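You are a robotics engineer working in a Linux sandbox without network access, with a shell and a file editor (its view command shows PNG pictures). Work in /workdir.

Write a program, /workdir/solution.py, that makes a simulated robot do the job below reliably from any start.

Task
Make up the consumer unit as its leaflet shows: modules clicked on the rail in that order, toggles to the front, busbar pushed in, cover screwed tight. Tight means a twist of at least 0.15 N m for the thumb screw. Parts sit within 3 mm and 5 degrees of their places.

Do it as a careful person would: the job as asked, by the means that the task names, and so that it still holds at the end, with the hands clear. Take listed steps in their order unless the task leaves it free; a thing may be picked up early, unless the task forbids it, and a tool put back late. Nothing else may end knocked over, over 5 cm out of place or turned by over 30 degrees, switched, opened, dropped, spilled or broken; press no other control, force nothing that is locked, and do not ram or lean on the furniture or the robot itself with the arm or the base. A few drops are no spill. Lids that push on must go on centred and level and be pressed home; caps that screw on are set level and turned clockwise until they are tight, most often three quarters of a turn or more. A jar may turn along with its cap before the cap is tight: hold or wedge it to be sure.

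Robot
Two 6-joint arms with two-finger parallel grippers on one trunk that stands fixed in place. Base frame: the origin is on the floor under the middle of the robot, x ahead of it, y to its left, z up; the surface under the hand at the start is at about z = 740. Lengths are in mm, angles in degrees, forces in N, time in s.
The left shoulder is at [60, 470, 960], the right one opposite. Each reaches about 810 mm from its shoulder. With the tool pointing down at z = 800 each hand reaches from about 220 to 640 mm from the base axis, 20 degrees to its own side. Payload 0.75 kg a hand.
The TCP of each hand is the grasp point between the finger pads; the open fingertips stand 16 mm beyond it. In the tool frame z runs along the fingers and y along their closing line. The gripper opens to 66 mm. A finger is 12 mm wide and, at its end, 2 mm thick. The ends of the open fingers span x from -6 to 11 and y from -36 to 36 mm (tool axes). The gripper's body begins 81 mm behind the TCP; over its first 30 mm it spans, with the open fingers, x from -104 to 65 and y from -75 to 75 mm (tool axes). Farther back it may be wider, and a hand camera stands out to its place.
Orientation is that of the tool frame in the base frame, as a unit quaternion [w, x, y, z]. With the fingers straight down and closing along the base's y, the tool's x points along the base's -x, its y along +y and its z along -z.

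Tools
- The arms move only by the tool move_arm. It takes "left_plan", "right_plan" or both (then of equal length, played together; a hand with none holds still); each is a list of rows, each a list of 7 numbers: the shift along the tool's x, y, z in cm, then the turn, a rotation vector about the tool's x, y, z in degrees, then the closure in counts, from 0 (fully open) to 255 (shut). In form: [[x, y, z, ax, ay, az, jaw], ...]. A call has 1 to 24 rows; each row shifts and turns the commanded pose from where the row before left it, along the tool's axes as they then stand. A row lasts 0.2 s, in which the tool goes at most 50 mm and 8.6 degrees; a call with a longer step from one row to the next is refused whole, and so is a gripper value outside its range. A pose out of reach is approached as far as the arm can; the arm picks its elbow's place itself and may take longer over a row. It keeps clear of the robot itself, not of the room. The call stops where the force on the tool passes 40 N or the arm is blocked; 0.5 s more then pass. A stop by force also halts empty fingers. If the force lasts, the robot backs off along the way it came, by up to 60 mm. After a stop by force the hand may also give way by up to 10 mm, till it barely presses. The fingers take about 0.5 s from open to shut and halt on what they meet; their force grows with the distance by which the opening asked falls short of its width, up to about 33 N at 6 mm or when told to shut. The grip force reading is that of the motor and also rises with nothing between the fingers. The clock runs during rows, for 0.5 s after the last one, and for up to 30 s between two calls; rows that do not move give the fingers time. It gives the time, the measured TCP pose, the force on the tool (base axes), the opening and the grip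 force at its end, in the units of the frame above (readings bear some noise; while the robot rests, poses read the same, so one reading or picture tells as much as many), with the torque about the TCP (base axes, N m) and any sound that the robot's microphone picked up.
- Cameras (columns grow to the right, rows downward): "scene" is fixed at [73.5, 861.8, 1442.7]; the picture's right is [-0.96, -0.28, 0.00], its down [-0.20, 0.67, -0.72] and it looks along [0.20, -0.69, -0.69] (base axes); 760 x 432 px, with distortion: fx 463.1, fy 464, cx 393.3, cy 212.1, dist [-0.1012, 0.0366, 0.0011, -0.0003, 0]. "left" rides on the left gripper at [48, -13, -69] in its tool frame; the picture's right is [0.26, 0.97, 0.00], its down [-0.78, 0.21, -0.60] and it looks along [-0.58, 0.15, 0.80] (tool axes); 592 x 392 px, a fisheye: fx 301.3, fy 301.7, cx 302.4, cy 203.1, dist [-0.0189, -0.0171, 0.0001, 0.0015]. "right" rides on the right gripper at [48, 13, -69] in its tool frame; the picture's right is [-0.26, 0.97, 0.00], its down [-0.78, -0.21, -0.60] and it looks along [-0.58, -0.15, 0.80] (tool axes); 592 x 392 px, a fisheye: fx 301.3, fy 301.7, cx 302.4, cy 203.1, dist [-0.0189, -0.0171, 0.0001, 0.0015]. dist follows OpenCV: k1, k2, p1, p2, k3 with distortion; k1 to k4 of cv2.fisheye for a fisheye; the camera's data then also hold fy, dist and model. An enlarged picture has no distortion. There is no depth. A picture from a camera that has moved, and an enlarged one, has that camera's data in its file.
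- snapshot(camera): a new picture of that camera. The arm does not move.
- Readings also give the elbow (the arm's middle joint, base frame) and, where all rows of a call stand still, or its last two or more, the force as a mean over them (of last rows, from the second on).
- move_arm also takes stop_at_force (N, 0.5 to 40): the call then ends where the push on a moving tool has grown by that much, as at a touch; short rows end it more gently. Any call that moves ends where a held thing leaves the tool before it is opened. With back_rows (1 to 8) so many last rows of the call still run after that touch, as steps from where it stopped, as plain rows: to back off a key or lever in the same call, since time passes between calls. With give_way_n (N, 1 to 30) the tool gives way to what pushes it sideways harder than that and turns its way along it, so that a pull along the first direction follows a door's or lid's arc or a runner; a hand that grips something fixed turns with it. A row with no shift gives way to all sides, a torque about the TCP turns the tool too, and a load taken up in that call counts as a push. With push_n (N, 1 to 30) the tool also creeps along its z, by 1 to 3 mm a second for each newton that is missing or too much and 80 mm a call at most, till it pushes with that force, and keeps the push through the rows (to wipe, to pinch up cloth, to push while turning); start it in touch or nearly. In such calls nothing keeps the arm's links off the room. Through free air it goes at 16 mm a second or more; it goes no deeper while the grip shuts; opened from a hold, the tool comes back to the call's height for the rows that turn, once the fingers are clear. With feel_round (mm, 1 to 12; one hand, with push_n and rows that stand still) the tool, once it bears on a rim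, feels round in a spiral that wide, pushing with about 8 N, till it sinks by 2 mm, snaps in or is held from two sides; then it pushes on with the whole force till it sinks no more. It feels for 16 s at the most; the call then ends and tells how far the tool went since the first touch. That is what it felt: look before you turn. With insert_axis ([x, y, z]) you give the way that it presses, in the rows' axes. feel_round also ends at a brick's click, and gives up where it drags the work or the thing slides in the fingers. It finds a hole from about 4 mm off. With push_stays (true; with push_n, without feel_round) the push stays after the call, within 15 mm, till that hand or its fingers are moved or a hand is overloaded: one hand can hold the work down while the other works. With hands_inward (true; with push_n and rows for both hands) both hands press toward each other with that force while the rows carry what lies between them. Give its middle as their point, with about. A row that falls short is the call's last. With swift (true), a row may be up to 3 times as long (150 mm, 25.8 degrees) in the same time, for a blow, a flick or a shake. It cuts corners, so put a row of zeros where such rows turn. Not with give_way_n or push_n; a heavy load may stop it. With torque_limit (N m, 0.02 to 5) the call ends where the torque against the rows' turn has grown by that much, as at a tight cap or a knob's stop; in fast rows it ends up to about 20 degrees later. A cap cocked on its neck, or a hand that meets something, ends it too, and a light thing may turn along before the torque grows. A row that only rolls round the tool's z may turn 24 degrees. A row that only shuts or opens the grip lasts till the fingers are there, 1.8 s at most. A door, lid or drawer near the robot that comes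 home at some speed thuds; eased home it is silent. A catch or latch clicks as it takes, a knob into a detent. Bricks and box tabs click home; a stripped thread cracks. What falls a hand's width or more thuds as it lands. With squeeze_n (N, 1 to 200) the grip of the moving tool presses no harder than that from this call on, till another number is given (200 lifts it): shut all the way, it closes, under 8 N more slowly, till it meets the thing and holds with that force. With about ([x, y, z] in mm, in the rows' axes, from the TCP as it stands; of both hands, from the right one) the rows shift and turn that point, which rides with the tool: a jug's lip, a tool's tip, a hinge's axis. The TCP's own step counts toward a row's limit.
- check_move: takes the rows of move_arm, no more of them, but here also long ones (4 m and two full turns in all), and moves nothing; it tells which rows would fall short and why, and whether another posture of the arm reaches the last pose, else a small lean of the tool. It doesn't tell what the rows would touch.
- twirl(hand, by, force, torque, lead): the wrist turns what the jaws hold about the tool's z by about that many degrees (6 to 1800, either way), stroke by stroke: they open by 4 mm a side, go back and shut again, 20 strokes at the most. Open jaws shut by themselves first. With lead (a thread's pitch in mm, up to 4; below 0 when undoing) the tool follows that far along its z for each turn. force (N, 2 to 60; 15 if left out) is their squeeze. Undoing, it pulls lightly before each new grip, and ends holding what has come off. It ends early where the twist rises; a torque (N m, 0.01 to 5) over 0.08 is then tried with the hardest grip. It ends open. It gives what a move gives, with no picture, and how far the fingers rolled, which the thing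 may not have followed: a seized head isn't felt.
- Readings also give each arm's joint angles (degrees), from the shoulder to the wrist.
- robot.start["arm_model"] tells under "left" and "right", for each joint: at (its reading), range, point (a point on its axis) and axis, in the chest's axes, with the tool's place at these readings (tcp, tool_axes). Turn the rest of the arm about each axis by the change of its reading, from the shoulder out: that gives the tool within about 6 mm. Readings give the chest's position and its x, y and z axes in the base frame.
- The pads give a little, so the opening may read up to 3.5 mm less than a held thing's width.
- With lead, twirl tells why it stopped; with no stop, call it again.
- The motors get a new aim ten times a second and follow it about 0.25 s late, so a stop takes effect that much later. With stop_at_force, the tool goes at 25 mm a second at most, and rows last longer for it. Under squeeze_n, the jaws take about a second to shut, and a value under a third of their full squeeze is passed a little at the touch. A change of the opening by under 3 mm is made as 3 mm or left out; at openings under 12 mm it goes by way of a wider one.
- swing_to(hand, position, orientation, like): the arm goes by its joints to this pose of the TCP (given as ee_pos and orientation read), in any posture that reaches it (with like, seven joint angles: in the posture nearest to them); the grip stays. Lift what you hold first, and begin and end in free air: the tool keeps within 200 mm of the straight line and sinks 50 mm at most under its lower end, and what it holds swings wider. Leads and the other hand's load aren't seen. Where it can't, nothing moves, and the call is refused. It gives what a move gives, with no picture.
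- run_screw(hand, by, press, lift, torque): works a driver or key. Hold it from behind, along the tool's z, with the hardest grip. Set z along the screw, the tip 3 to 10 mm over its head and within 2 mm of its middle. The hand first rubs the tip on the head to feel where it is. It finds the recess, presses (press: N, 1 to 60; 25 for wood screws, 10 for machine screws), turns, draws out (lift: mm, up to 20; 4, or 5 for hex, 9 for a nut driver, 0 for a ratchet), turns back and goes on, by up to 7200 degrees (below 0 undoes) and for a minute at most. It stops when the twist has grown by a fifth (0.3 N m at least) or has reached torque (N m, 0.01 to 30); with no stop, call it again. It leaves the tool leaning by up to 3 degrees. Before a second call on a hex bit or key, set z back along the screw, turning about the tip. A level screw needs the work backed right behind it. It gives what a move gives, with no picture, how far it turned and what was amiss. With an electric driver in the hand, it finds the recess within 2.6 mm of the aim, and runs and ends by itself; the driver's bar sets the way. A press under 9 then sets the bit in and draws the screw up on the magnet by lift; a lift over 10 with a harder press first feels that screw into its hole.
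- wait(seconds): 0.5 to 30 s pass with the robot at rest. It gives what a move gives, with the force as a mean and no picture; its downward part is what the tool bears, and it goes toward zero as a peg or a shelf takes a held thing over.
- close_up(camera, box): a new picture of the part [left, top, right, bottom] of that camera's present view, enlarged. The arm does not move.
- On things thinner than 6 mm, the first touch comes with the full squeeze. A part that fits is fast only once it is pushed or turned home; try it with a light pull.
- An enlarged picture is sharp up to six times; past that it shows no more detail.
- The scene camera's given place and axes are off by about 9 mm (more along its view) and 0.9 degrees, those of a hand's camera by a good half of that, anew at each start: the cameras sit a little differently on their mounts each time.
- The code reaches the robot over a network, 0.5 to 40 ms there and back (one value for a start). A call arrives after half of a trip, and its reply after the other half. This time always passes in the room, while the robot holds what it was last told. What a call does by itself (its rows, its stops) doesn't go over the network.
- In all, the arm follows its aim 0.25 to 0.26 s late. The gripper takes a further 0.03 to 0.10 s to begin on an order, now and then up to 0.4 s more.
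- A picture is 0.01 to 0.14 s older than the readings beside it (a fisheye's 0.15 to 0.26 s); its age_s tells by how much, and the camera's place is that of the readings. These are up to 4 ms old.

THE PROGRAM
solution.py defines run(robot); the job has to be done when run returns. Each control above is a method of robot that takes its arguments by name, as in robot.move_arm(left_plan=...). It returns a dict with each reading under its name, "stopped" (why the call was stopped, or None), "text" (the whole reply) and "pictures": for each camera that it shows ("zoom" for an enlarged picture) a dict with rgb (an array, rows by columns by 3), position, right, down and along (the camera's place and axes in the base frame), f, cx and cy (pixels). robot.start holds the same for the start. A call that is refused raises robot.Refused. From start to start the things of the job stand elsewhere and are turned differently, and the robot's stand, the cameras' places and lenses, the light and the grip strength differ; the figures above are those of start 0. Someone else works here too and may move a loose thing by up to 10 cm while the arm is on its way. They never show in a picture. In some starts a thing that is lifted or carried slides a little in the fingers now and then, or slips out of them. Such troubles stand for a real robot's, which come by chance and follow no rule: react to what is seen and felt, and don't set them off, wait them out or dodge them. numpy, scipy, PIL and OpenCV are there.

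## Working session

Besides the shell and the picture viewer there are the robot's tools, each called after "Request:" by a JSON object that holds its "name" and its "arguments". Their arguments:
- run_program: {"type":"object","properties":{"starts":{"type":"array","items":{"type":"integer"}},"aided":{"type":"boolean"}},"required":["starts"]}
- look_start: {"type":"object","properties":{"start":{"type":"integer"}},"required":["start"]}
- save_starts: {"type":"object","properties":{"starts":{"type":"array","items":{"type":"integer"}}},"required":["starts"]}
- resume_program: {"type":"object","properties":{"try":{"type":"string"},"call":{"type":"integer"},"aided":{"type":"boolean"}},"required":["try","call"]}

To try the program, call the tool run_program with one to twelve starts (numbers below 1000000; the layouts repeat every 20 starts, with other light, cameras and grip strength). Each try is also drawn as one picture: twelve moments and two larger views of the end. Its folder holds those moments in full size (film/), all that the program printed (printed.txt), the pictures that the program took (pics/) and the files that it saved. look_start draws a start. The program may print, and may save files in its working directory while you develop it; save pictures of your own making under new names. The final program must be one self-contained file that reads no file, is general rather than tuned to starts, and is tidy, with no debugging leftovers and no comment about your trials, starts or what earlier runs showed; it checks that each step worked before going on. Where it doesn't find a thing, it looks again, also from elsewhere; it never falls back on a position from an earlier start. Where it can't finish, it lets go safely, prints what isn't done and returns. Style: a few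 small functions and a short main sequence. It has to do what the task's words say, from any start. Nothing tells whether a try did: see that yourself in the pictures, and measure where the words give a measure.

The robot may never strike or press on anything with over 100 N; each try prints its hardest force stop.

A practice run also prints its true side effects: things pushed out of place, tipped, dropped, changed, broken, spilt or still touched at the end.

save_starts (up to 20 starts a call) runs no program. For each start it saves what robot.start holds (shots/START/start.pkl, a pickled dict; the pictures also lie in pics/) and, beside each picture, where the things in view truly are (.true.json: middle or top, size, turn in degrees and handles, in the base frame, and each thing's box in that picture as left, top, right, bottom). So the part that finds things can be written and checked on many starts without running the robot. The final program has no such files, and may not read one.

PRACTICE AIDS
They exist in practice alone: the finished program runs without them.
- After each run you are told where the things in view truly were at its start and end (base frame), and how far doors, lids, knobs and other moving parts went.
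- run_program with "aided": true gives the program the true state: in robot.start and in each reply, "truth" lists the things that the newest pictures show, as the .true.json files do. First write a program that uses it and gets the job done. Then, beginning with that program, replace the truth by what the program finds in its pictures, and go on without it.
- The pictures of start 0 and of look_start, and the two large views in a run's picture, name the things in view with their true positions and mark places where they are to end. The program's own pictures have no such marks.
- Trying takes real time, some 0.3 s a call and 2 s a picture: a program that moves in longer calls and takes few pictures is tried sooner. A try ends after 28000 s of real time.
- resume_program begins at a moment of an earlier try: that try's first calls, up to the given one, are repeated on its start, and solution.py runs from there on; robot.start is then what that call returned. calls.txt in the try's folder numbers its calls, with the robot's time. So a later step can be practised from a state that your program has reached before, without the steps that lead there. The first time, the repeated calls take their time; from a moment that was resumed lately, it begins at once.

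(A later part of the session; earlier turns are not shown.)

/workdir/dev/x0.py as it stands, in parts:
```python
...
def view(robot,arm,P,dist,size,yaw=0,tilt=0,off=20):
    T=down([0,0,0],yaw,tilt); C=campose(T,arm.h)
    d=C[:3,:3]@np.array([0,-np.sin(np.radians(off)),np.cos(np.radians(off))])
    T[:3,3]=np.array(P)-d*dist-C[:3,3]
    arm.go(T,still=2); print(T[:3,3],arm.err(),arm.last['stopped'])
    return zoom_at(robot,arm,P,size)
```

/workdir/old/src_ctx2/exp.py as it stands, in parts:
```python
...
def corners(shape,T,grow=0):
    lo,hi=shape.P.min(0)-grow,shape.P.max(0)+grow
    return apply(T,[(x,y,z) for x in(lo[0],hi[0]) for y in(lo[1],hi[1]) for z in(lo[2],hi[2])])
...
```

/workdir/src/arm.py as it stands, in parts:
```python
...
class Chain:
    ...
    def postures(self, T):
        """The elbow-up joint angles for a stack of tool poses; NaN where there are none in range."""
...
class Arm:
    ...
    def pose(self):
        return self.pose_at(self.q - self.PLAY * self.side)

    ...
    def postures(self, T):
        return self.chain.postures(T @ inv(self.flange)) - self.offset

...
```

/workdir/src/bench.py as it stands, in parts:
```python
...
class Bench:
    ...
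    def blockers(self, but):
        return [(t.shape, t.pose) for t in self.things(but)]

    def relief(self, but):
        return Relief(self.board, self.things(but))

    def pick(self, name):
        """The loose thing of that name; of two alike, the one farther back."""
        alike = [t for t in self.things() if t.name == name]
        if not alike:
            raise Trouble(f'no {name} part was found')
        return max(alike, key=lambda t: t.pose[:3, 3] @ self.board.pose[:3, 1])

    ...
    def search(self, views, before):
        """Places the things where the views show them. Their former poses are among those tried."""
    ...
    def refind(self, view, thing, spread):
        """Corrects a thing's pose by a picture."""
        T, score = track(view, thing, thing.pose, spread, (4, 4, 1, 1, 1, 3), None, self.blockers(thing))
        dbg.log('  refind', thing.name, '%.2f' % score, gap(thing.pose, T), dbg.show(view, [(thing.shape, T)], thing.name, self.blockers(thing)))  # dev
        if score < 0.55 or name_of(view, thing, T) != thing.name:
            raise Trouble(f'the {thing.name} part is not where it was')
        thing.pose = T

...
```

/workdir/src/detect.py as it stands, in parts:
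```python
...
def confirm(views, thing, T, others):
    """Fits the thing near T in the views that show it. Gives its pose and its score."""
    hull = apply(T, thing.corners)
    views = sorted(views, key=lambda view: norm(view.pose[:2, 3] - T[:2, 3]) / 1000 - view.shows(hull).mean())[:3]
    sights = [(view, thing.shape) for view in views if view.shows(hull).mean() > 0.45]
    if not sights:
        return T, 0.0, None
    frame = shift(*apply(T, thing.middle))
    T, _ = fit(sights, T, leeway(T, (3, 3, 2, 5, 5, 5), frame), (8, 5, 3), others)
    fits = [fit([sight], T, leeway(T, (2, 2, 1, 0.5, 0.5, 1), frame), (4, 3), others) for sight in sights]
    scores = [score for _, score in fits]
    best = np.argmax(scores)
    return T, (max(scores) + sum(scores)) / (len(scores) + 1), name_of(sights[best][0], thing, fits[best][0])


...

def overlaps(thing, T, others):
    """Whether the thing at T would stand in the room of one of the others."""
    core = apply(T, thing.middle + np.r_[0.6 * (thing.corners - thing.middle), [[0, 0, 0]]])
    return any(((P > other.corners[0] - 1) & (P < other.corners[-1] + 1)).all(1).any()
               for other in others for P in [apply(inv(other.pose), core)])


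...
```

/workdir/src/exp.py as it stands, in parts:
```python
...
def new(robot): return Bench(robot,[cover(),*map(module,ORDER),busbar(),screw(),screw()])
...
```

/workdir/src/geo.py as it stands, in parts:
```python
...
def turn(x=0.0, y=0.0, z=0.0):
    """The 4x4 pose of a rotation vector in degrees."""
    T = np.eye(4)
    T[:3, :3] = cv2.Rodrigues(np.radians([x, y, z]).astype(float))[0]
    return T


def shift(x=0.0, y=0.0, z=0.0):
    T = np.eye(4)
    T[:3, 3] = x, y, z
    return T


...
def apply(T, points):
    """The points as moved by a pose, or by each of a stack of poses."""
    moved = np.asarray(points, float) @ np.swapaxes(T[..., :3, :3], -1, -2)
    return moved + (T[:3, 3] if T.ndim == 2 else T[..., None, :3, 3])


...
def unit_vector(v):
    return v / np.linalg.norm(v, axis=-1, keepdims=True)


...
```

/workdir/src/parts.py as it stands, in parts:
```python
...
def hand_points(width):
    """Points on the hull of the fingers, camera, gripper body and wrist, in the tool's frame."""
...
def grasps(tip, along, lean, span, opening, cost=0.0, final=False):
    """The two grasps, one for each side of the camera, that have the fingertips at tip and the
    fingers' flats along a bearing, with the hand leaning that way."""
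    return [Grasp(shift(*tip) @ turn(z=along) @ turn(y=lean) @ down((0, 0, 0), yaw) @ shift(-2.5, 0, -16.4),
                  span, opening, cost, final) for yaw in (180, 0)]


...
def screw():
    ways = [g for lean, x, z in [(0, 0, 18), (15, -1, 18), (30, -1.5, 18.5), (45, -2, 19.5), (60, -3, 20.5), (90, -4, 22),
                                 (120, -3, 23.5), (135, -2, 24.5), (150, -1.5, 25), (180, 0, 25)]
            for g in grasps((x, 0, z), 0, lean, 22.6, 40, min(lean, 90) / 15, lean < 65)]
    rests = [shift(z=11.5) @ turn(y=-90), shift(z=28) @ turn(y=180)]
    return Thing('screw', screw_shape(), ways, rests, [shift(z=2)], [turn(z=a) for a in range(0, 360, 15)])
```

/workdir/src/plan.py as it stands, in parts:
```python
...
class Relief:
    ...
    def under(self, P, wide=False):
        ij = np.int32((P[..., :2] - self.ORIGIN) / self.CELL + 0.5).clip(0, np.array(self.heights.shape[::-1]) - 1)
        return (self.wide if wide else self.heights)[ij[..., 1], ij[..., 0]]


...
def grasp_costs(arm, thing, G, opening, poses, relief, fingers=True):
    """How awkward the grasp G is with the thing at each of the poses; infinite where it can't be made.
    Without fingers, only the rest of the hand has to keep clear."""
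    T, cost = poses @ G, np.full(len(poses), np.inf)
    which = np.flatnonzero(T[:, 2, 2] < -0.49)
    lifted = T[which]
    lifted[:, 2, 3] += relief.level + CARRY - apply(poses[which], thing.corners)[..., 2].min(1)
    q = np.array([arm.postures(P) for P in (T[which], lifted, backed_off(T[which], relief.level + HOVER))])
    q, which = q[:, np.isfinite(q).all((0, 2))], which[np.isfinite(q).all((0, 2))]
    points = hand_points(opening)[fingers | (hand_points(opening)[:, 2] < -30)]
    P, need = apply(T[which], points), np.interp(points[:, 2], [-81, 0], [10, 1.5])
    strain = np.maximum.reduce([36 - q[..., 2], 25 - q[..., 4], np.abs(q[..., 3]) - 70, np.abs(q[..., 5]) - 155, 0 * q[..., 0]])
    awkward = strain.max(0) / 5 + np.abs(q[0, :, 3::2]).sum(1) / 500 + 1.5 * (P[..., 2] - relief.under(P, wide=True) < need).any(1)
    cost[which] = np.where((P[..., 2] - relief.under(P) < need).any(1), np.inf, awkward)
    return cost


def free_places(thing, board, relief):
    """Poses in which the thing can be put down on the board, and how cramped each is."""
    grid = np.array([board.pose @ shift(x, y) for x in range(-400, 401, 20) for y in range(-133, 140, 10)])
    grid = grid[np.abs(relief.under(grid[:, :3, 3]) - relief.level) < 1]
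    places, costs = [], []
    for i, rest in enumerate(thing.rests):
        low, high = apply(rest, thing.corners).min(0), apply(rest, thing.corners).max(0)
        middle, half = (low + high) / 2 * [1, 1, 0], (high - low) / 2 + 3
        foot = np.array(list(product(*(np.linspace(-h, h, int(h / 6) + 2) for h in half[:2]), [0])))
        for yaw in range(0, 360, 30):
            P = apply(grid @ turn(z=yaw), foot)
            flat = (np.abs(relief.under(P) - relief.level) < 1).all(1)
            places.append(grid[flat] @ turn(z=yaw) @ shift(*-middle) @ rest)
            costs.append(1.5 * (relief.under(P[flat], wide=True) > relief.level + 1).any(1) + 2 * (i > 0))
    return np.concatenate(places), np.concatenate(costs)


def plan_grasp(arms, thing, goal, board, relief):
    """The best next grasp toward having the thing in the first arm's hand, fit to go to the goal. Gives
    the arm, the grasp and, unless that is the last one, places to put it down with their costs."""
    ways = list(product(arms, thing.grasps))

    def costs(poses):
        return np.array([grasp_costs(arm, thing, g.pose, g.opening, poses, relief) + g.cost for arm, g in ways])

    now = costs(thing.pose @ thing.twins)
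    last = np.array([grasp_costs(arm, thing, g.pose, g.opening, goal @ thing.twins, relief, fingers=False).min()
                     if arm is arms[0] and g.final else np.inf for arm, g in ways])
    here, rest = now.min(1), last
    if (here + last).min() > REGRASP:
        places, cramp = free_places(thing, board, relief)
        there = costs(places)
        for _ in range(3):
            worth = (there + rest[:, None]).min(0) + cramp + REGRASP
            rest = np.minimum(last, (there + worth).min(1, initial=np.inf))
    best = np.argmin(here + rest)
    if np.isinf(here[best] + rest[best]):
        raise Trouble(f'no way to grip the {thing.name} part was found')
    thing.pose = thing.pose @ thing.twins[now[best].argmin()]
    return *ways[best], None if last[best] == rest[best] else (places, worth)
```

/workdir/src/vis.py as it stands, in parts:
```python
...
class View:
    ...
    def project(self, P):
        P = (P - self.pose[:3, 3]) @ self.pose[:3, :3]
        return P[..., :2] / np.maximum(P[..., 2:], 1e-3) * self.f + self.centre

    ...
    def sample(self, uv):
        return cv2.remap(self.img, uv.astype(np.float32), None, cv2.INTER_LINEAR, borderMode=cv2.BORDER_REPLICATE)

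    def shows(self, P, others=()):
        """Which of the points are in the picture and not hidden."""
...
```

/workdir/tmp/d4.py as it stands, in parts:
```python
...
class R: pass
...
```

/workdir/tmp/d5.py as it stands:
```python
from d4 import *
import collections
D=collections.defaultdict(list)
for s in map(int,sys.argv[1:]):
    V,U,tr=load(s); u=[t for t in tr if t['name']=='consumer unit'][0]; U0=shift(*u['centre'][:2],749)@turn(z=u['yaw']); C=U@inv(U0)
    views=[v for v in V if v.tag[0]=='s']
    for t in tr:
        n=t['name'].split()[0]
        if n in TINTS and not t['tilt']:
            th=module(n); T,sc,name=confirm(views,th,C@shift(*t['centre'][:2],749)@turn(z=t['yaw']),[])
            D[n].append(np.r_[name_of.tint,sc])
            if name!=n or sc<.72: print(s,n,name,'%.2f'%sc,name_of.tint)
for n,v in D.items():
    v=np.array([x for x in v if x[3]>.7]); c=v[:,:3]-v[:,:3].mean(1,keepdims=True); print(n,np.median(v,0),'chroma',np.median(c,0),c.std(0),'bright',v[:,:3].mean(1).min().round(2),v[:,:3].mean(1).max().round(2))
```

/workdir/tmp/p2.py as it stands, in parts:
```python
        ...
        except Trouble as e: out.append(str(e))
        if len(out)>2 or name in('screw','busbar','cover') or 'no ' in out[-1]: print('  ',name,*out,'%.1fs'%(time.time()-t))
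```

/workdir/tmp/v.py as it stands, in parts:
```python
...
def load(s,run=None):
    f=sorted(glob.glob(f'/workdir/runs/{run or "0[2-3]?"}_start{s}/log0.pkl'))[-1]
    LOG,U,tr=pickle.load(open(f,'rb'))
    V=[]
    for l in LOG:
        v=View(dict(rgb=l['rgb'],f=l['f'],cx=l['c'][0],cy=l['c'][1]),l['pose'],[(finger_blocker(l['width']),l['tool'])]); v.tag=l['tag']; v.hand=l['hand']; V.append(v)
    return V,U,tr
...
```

View /workdir/tmp/a.png

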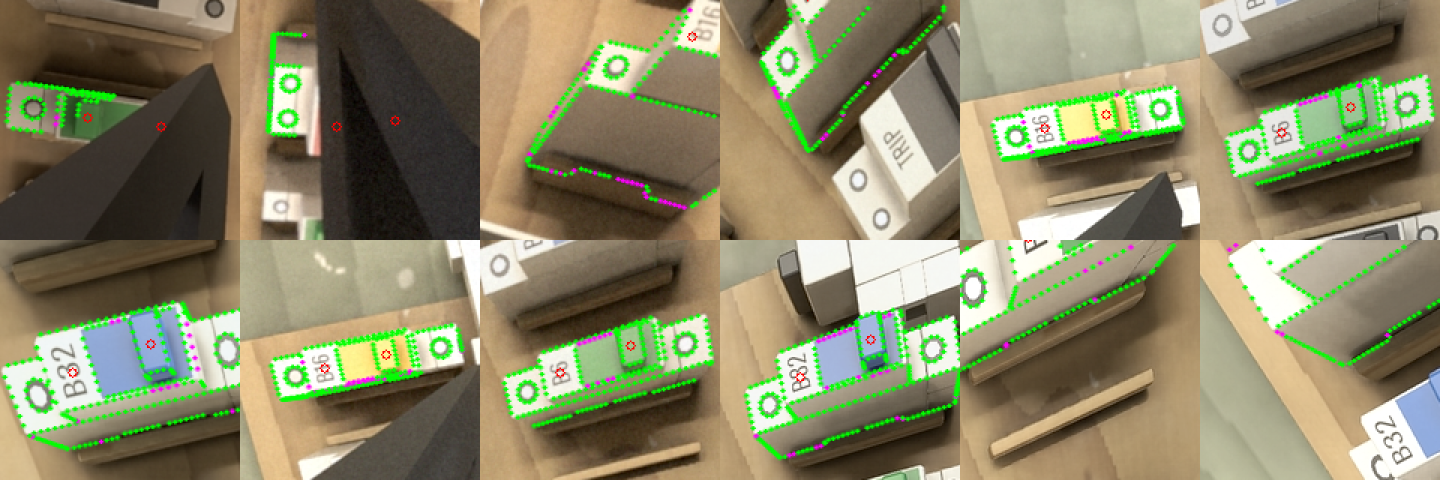

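```bash
cd /workdir; python3 - <<'E'
s=open('src/detect.py').read()
a=s.index('    scores = [score for _, score in fits]'); b=s.index('def overlaps(')
s=s[:a]+'''    fits = sorted(zip(fits, sights), key=lambda r: -r[0][1])
    scores = [score for (_, score), _ in fits]
    names = [name for (G, _), (view, _) in fits for name in [name_of(view, thing, G, others)] if name]
    return T, (scores[0] + sum(scores)) / (len(scores) + 1), names[0] if names else None


HUES = {'red': (2, -1, -1), 'yellow': (3, 2, -5), 'green': (-1, 2, -1), 'blue': (-1, 0, 1)}


def name_of(view, thing, T, others):
    """What a thing of this shape at T is, if the view tells: modules go by their toggles' colours."""
    if thing.name not in (*HUES, 'black', 'blank'):
        return thing.name
    half, _, top = thing.corners[-1]
    xs = (half - 5) * unit_vector(apply(inv(T), view.pose[:3, 3]))[0] + np.array([-1.5, 0, 1.5])
    toggle = apply(T, list(product(xs, [-12.4, -11.4, -10.4, *[11.4, 12.4, 13.4] * (thing.name == 'blank')], [top - 4])))
    body = apply(T, list(product(xs, np.linspace(10, 21, 6), [NOSE_TOP - 2])))
    if not view.shows(np.r_[toggle, body], others).all():
        return None
    toggle, body = (view.sample(view.project(P)[None])[0] for P in (toggle, body))
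    tint = toggle.mean(0) - np.percentile(body, 85, axis=0)
    name_of.tint = tint  # dev
    hues = unit_vector(np.array(list(HUES.values()))) @ tint
    if hues.max() > 0.13 - 0.1 * min(tint.mean(), 0):
        return list(HUES)[hues.argmax()]
    return 'black' if tint.mean() < -0.4 else 'blank'


'''+s[b:]
open('src/detect.py','w').write(s)
s=open('src/bench.py').read()
s=s.replace("if score < 0.55 or name_of(view, thing, T) != thing.name:","if score < 0.55 or name_of(view, thing, T, self.blockers(thing)) not in (thing.name, None):")
open('src/bench.py','w').write(s)
E
cd tmp; sed -i 's/from d4 import \*/from d4 import *\nfrom detect import HUES\nTINTS=[*HUES,"black","blank"]/; s/if name!=n or sc<.72/if name!=n/' d5.py; python3 d5.py 0 1 3 5 6 7 9 10 11 13 14 | cut -c1-150
cat > p3.py <<'E'
from d4 import *
for s,name in (13,'red'),(0,'screw'):
    V,U,tr=load(s); r=R(); r.start=pickle.load(open(f'/workdir/shots/{s}/start.pkl','rb'))
    b=new(r); b.unit.pose=U; b.level=U[2,3]; b.search([v for v in V if v.tag[0]=='s'],b.blockers(None))
    th=b.pick(name); rel=b.relief(th); B=inv(b.board.pose)@th.pose; print(B.round(2))
    for g in th.grasps:
        T=th.pose@g.pose
        if T[2,2]<-.49:
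            H=hand_points(g.opening); P=apply(T,H); m=P[:,2]-rel.under(P); k=m.argmin()
            print(T[:3,2].round(2),g.span,[np.isfinite(a.postures(T)).all() for a in b.arms],'worst %.1f'%m[k],H[k].round(),apply(inv(b.board.pose),P[k]).round())
E
python3 p3.py | sed 's/np\.//g'
```

```text
6 yellow None 0.63 [-0.9  -0.53 -0.14]
9 yellow blank 0.32 [-0.05 -0.09 -0.1 ]
11 green black 0.58 [-1.12 -0.59 -1.09]
red [-0.13 -1.06 -1.13  0.81] chroma [ 0.63 -0.29 -0.34] [0.09 0.04 0.05] bright -0.84 -0.57
black [-0.93 -0.95 -0.91  0.89] chroma [-0.01 -0.01  0.02] [0.03 0.   0.03] bright -1.13 -0.67
blue [-0.82 -0.55 -0.18  0.83] chroma [-0.27 -0.03  0.33] [0.1  0.02 0.09] bright -0.78 -0.3
yellow [ 0.   -0.12 -1.    0.82] chroma [ 0.39  0.24 -0.65] [0.07 0.04 0.1 ] bright -0.67 -0.23
green [-0.82 -0.31 -0.82  0.85] chroma [-0.17  0.33 -0.16] [0.04 0.05 0.03] bright -0.96 -0.42
blank [-0.   -0.   -0.    0.85] chroma [ 0.  0. -0.] [0. 0. 0.] bright -0.01 0.0
[[  0.13   0.17  -0.98 464.9 ]
 [  0.     0.99   0.17 -28.77]
 [  0.99  -0.02   0.13  12.23]
 [  0.     0.     0.     1.  ]]
[-0.18 -0.85 -0.49] 44.8 [True_, False_] worst -93.1 [-104.  -75.  -81.] [294.  75. -30.]
[-0.18 -0.85 -0.49] 44.8 [True_, False_] worst -52.1 [ 65. -45. -81.] [295. -46.  11.]
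[-0.14 -0.63 -0.76] 44.8 [True_, True_] worst -39.9 [-104.   75.  -81.] [261. -70.  23.]
[-0.14 -0.63 -0.76] 44.8 [True_, True_] worst -20.0 [ 65. -75. -81.] [294. -75.  52.]
[-0.11 -0.45 -0.89] 44.8 [True_, True_] worst -12.8 [-24.  60. -44.] [354. -70.  59.]
[-0.11 -0.45 -0.89] 44.8 [True_, True_] worst 0.3 [ 20. -60. -44.] [363. -71.  64.]
[-0.07 -0.24 -0.97] 44.8 [False_, True_] worst 6.1 [-17. -51. -24.] [394.  36.  50.]
[-0.07 -0.24 -0.97] 44.8 [False_, True_] worst 7.7 [ 16.  51. -24.] [400.  35.  51.]
[ 0.    0.13 -0.99] 44.8 [False_, True_] worst 22.8 [-17. -51. -24.] [404.  34.  66.]
[ 0.    0.13 -0.99] 44.8 [False_, True_] worst 24.0 [-2. 33. 16.] [420.  13.  24.]
[ 0.07  0.49 -0.87] 44.8 [False_, True_] worst 22.4 [  8. -33.  16.] [417.  13.  22.]
[ 0.07  0.49 -0.87] 44.8 [False_, True_] worst 22.4 [-2. 33. 16.] [417.  13.  22.]
[[  0.     0.55  -0.84 138.58]
 [ -0.     0.84   0.55 132.84]
 [  1.    -0.     0.    11.5 ]
 [  0.     0.     0.     1.  ]]
[-0.49 -0.72 -0.5 ] 22.6 [False_, False_] worst -169.8 [-104.  -75. -130.] [ 13. 304.  -9.]
[-0.49 -0.72 -0.5 ] 22.6 [False_, False_] worst -115.5 [  65.   75. -130.] [ 32. 292.  29.]
[-0.4  -0.58 -0.71] 22.6 [False_, False_] worst -130.5 [-104.  -75.  -81.] [ 43. 285.   3.]
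[-0.4  -0.58 -0.71] 22.6 [False_, False_] worst -74.9 [ 65.  75. -81.] [ 69. 268.  34.]
[-0.28 -0.41 -0.87] 22.6 [False_, False_] worst -94.1 [-104.  -75.  -81.] [ 44. 284.  40.]
[-0.28 -0.41 -0.87] 22.6 [False_, False_] worst -42.1 [ 65.  75. -81.] [ 76. 263.  62.]
[ 0.  0. -1.] 22.6 [False_, False_] worst -6.5 [ 8. 22. 16.] [112. 124.   7.]
[ 0.  0. -1.] 22.6 [False_, False_] worst -6.5 [ -2. -22.  16.] [112. 124.   7.]
[ 0.28  0.41 -0.87] 22.6 [False_, True_] worst -24.2 [ 65.  30. -55.] [178.  71.  39.]
[ 0.28  0.41 -0.87] 22.6 [False_, True_] worst -23.7 [-104.   15.  -81.] [245.  81.  40.]
[ 0.4   0.58 -0.71] 22.6 [False_, True_] worst -56.2 [ 65.  30. -55.] [181.  69.  16.]
[ 0.4   0.58 -0.71] 22.6 [False_, False_] worst -60.2 [-104.   15.  -81.] [247.  80.   3.]
[ 0.49  0.72 -0.5 ] 22.6 [False_, False_] worst -71.7 [ 65.  30. -55.] [179.  70.  -8.]
[ 0.49  0.72 -0.5 ] 22.6 [False_, False_] worst -96.8 [-104.   15.  -81.] [241.  84. -34.]
```

```bash
cd /workdir; python3 - <<'E'
def sub(f,a,b):
    s=open(f).read(); assert s.count(a)==1,(f,a,s.count(a)); open(f,'w').write(s.replace(a,b))
sub('src/parts.py','''            for g in grasps((x, 0, z), 0, lean, 22.6, 40, min(lean, 90) / 15, lean < 65)]
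''','''            for g in grasps((x, 0, z), 0, lean, 22.6, 36, min(lean, 90) / 15, lean < 65)]
    ways += [g._replace(pose=turn(z=90) @ shift(z=22) @ turn(x=90) @ g.pose) for g in grasps((0, 0, 7), 0, 0, 13.5, 26, 9)]
''')
s=open('src/plan.py').read()
a=s.index('def free_places('); b=s.index('def plan_grasp(')
s=s[:a]+'''def free_places(thing, board, relief):
    """Poses in which the thing can be put down on the board or just beside it, and how cramped each is."""
    grid = np.array([board.pose @ shift(x, y) for x in range(-400, 521, 20) for y in range(-133, 140, 10)])
    grid[:, 2, 3] = relief.under(grid[:, :3, 3])
    grid = grid[grid[:, 2, 3] < relief.level + 1]
    places, costs = [], []
    for i, rest in enumerate(thing.rests):
        low, high = apply(rest, thing.corners).min(0), apply(rest, thing.corners).max(0)
        middle, half = (low + high) / 2 * [1, 1, 0], (high - low) / 2 + 3
        foot = np.array(list(product(*(np.linspace(-h, h, int(h / 6) + 2) for h in half[:2]), [0])))
        for yaw in range(0, 360, 30):
            P = apply(grid @ turn(z=yaw), foot)
            flat = (np.abs(relief.under(P) - P[..., 2]) < 1).all(1)
            P = P[flat]
            places.append(grid[flat] @ turn(z=yaw) @ shift(*-middle) @ rest)
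            costs.append(1.5 * (relief.under(P, wide=True) > P[..., 2] + 1).any(1) + 2 * (i > 0) + 2 * (P[:, 0, 2] < relief.level - 1))
    return np.concatenate(places), np.concatenate(costs)


'''+s[b:]
s=s.replace("T[:, 2, 2] < -0.49","T[:, 2, 2] < -0.35")
s=s.replace("    cost[which] = np.where((P[..., 2] - relief.under(P) < need).any(1), np.inf, awkward)","    awkward += 40 * (T[which, 2, 2] + 0.56).clip(0)\n    cost[which] = np.where((P[..., 2] - relief.under(P) < need).any(1), np.inf, awkward)")
open('src/plan.py','w').write(s)
sub('src/bench.py','''of two alike, the one farther back."""''','''of two alike, the upright one or else the one farther back."""''')
sub('src/bench.py','key=lambda t: t.pose[:3, 3] @ self.board.pose[:3, 1])','key=lambda t: (t.pose[2, 2] > 0.9, t.pose[:3, 3] @ self.board.pose[:3, 1]))')
E
cd tmp; sed -i "s/if len(out)>2 or name in('screw','busbar','cover') or 'no ' in out\[-1\]/if len(out)>3 or name=='screw' or 'no way' in out[-1] or ' c0' not in out[0] and 'c1' not in out[0] and 'no ' not in out[0]/" p2.py; python3 p2.py 0 1 6 7 9 10 13 14 2>&1 | cut -c1-220
```

```text
start 0 []
   screw l[ 0. -0. -1.] c0 0.1s
   screw l[ 0.2 -0.1 -1. ] c9 ->[-285.  -73.   12.] l[-0.  -0.7 -0.7] c3 3.2s
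start 1 ['yellow', 'green']
   black no way to grip the black part was found 1.3s
   screw l[-0.  0. -1.] c0 0.1s
   screw l[-0.  0. -1.] c0 0.1s
start 6 ['yellow']
   red no way to grip the red part was found 1.2s
   screw l[ 0. -0. -1.] c0 0.1s
   screw l[ 0.2 -0.2 -1. ] c1 0.1s
start 7 []
   black r[ 0.  0. -1.] c5 ->[444. 117.   9.] r[-0.   0.7 -0.7] c2 ->[180.   7.   0.] l[ 0.4  0.  -0.9] c1 ->[-200.  127.    0.] l[-0.  0. -1.] c0 4.1s
   screw l[ 0.2 -0.2 -1. ] c1 0.1s
   screw l[ 0.2 -0.2 -1. ] c1 0.1s
start 9 ['red', 'blue', 'green', 'green', 'blank']
   busbar no way to grip the busbar part was found 0.6s
   screw l[ 0.  0. -1.] c0 0.1s
   screw l[ 0.2 -0.2 -1. ] c1 0.1s
start 10 []
   black r[-0.4  0.  -0.9] c2 ->[444. 117.   9.] r[ 0.   0.7 -0.7] c2 ->[180.  17.   0.] l[ 0.4 -0.  -0.9] c1 ->[-180.  127.    0.] l[-0. -0. -1.] c0 3.8s
   screw l[-0.  0. -1.] c0 0.1s
   screw l[ 0.2 -0.2 -1. ] c1 0.1s
start 13 []
   red r[-0.1 -0.2 -1. ] c2 ->[536. -53.   9.] l[-0.  -0.7 -0.7] c2 ->[-300. -123.    0.] l[-0. -0. -1.] c0 2.6s
   screw l[ 0. -0. -1.] c0 0.1s
   screw l[ 0.  0. -1.] c0 0.2s
start 14 ['green', 'screw']
   screw l[ 0.  0. -1.] c0 0.1s
   screw no screw part was found 0.0s
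```

```bash
cd /workdir; wc -l src/*.py; cat solution.py
```

```text
  244 src/arm.py
  156 src/bench.py
   63 src/calib.py
   71 src/dbg.py
  149 src/detect.py
   26 src/exp.py
   76 src/geo.py
  314 src/job.py
  186 src/parts.py
   98 src/plan.py
  175 src/vis.py
 1558 total
import sys; sys.path.insert(0,'/workdir/src')
from exp import *
def run(robot): work(robot,leaf=True)
```

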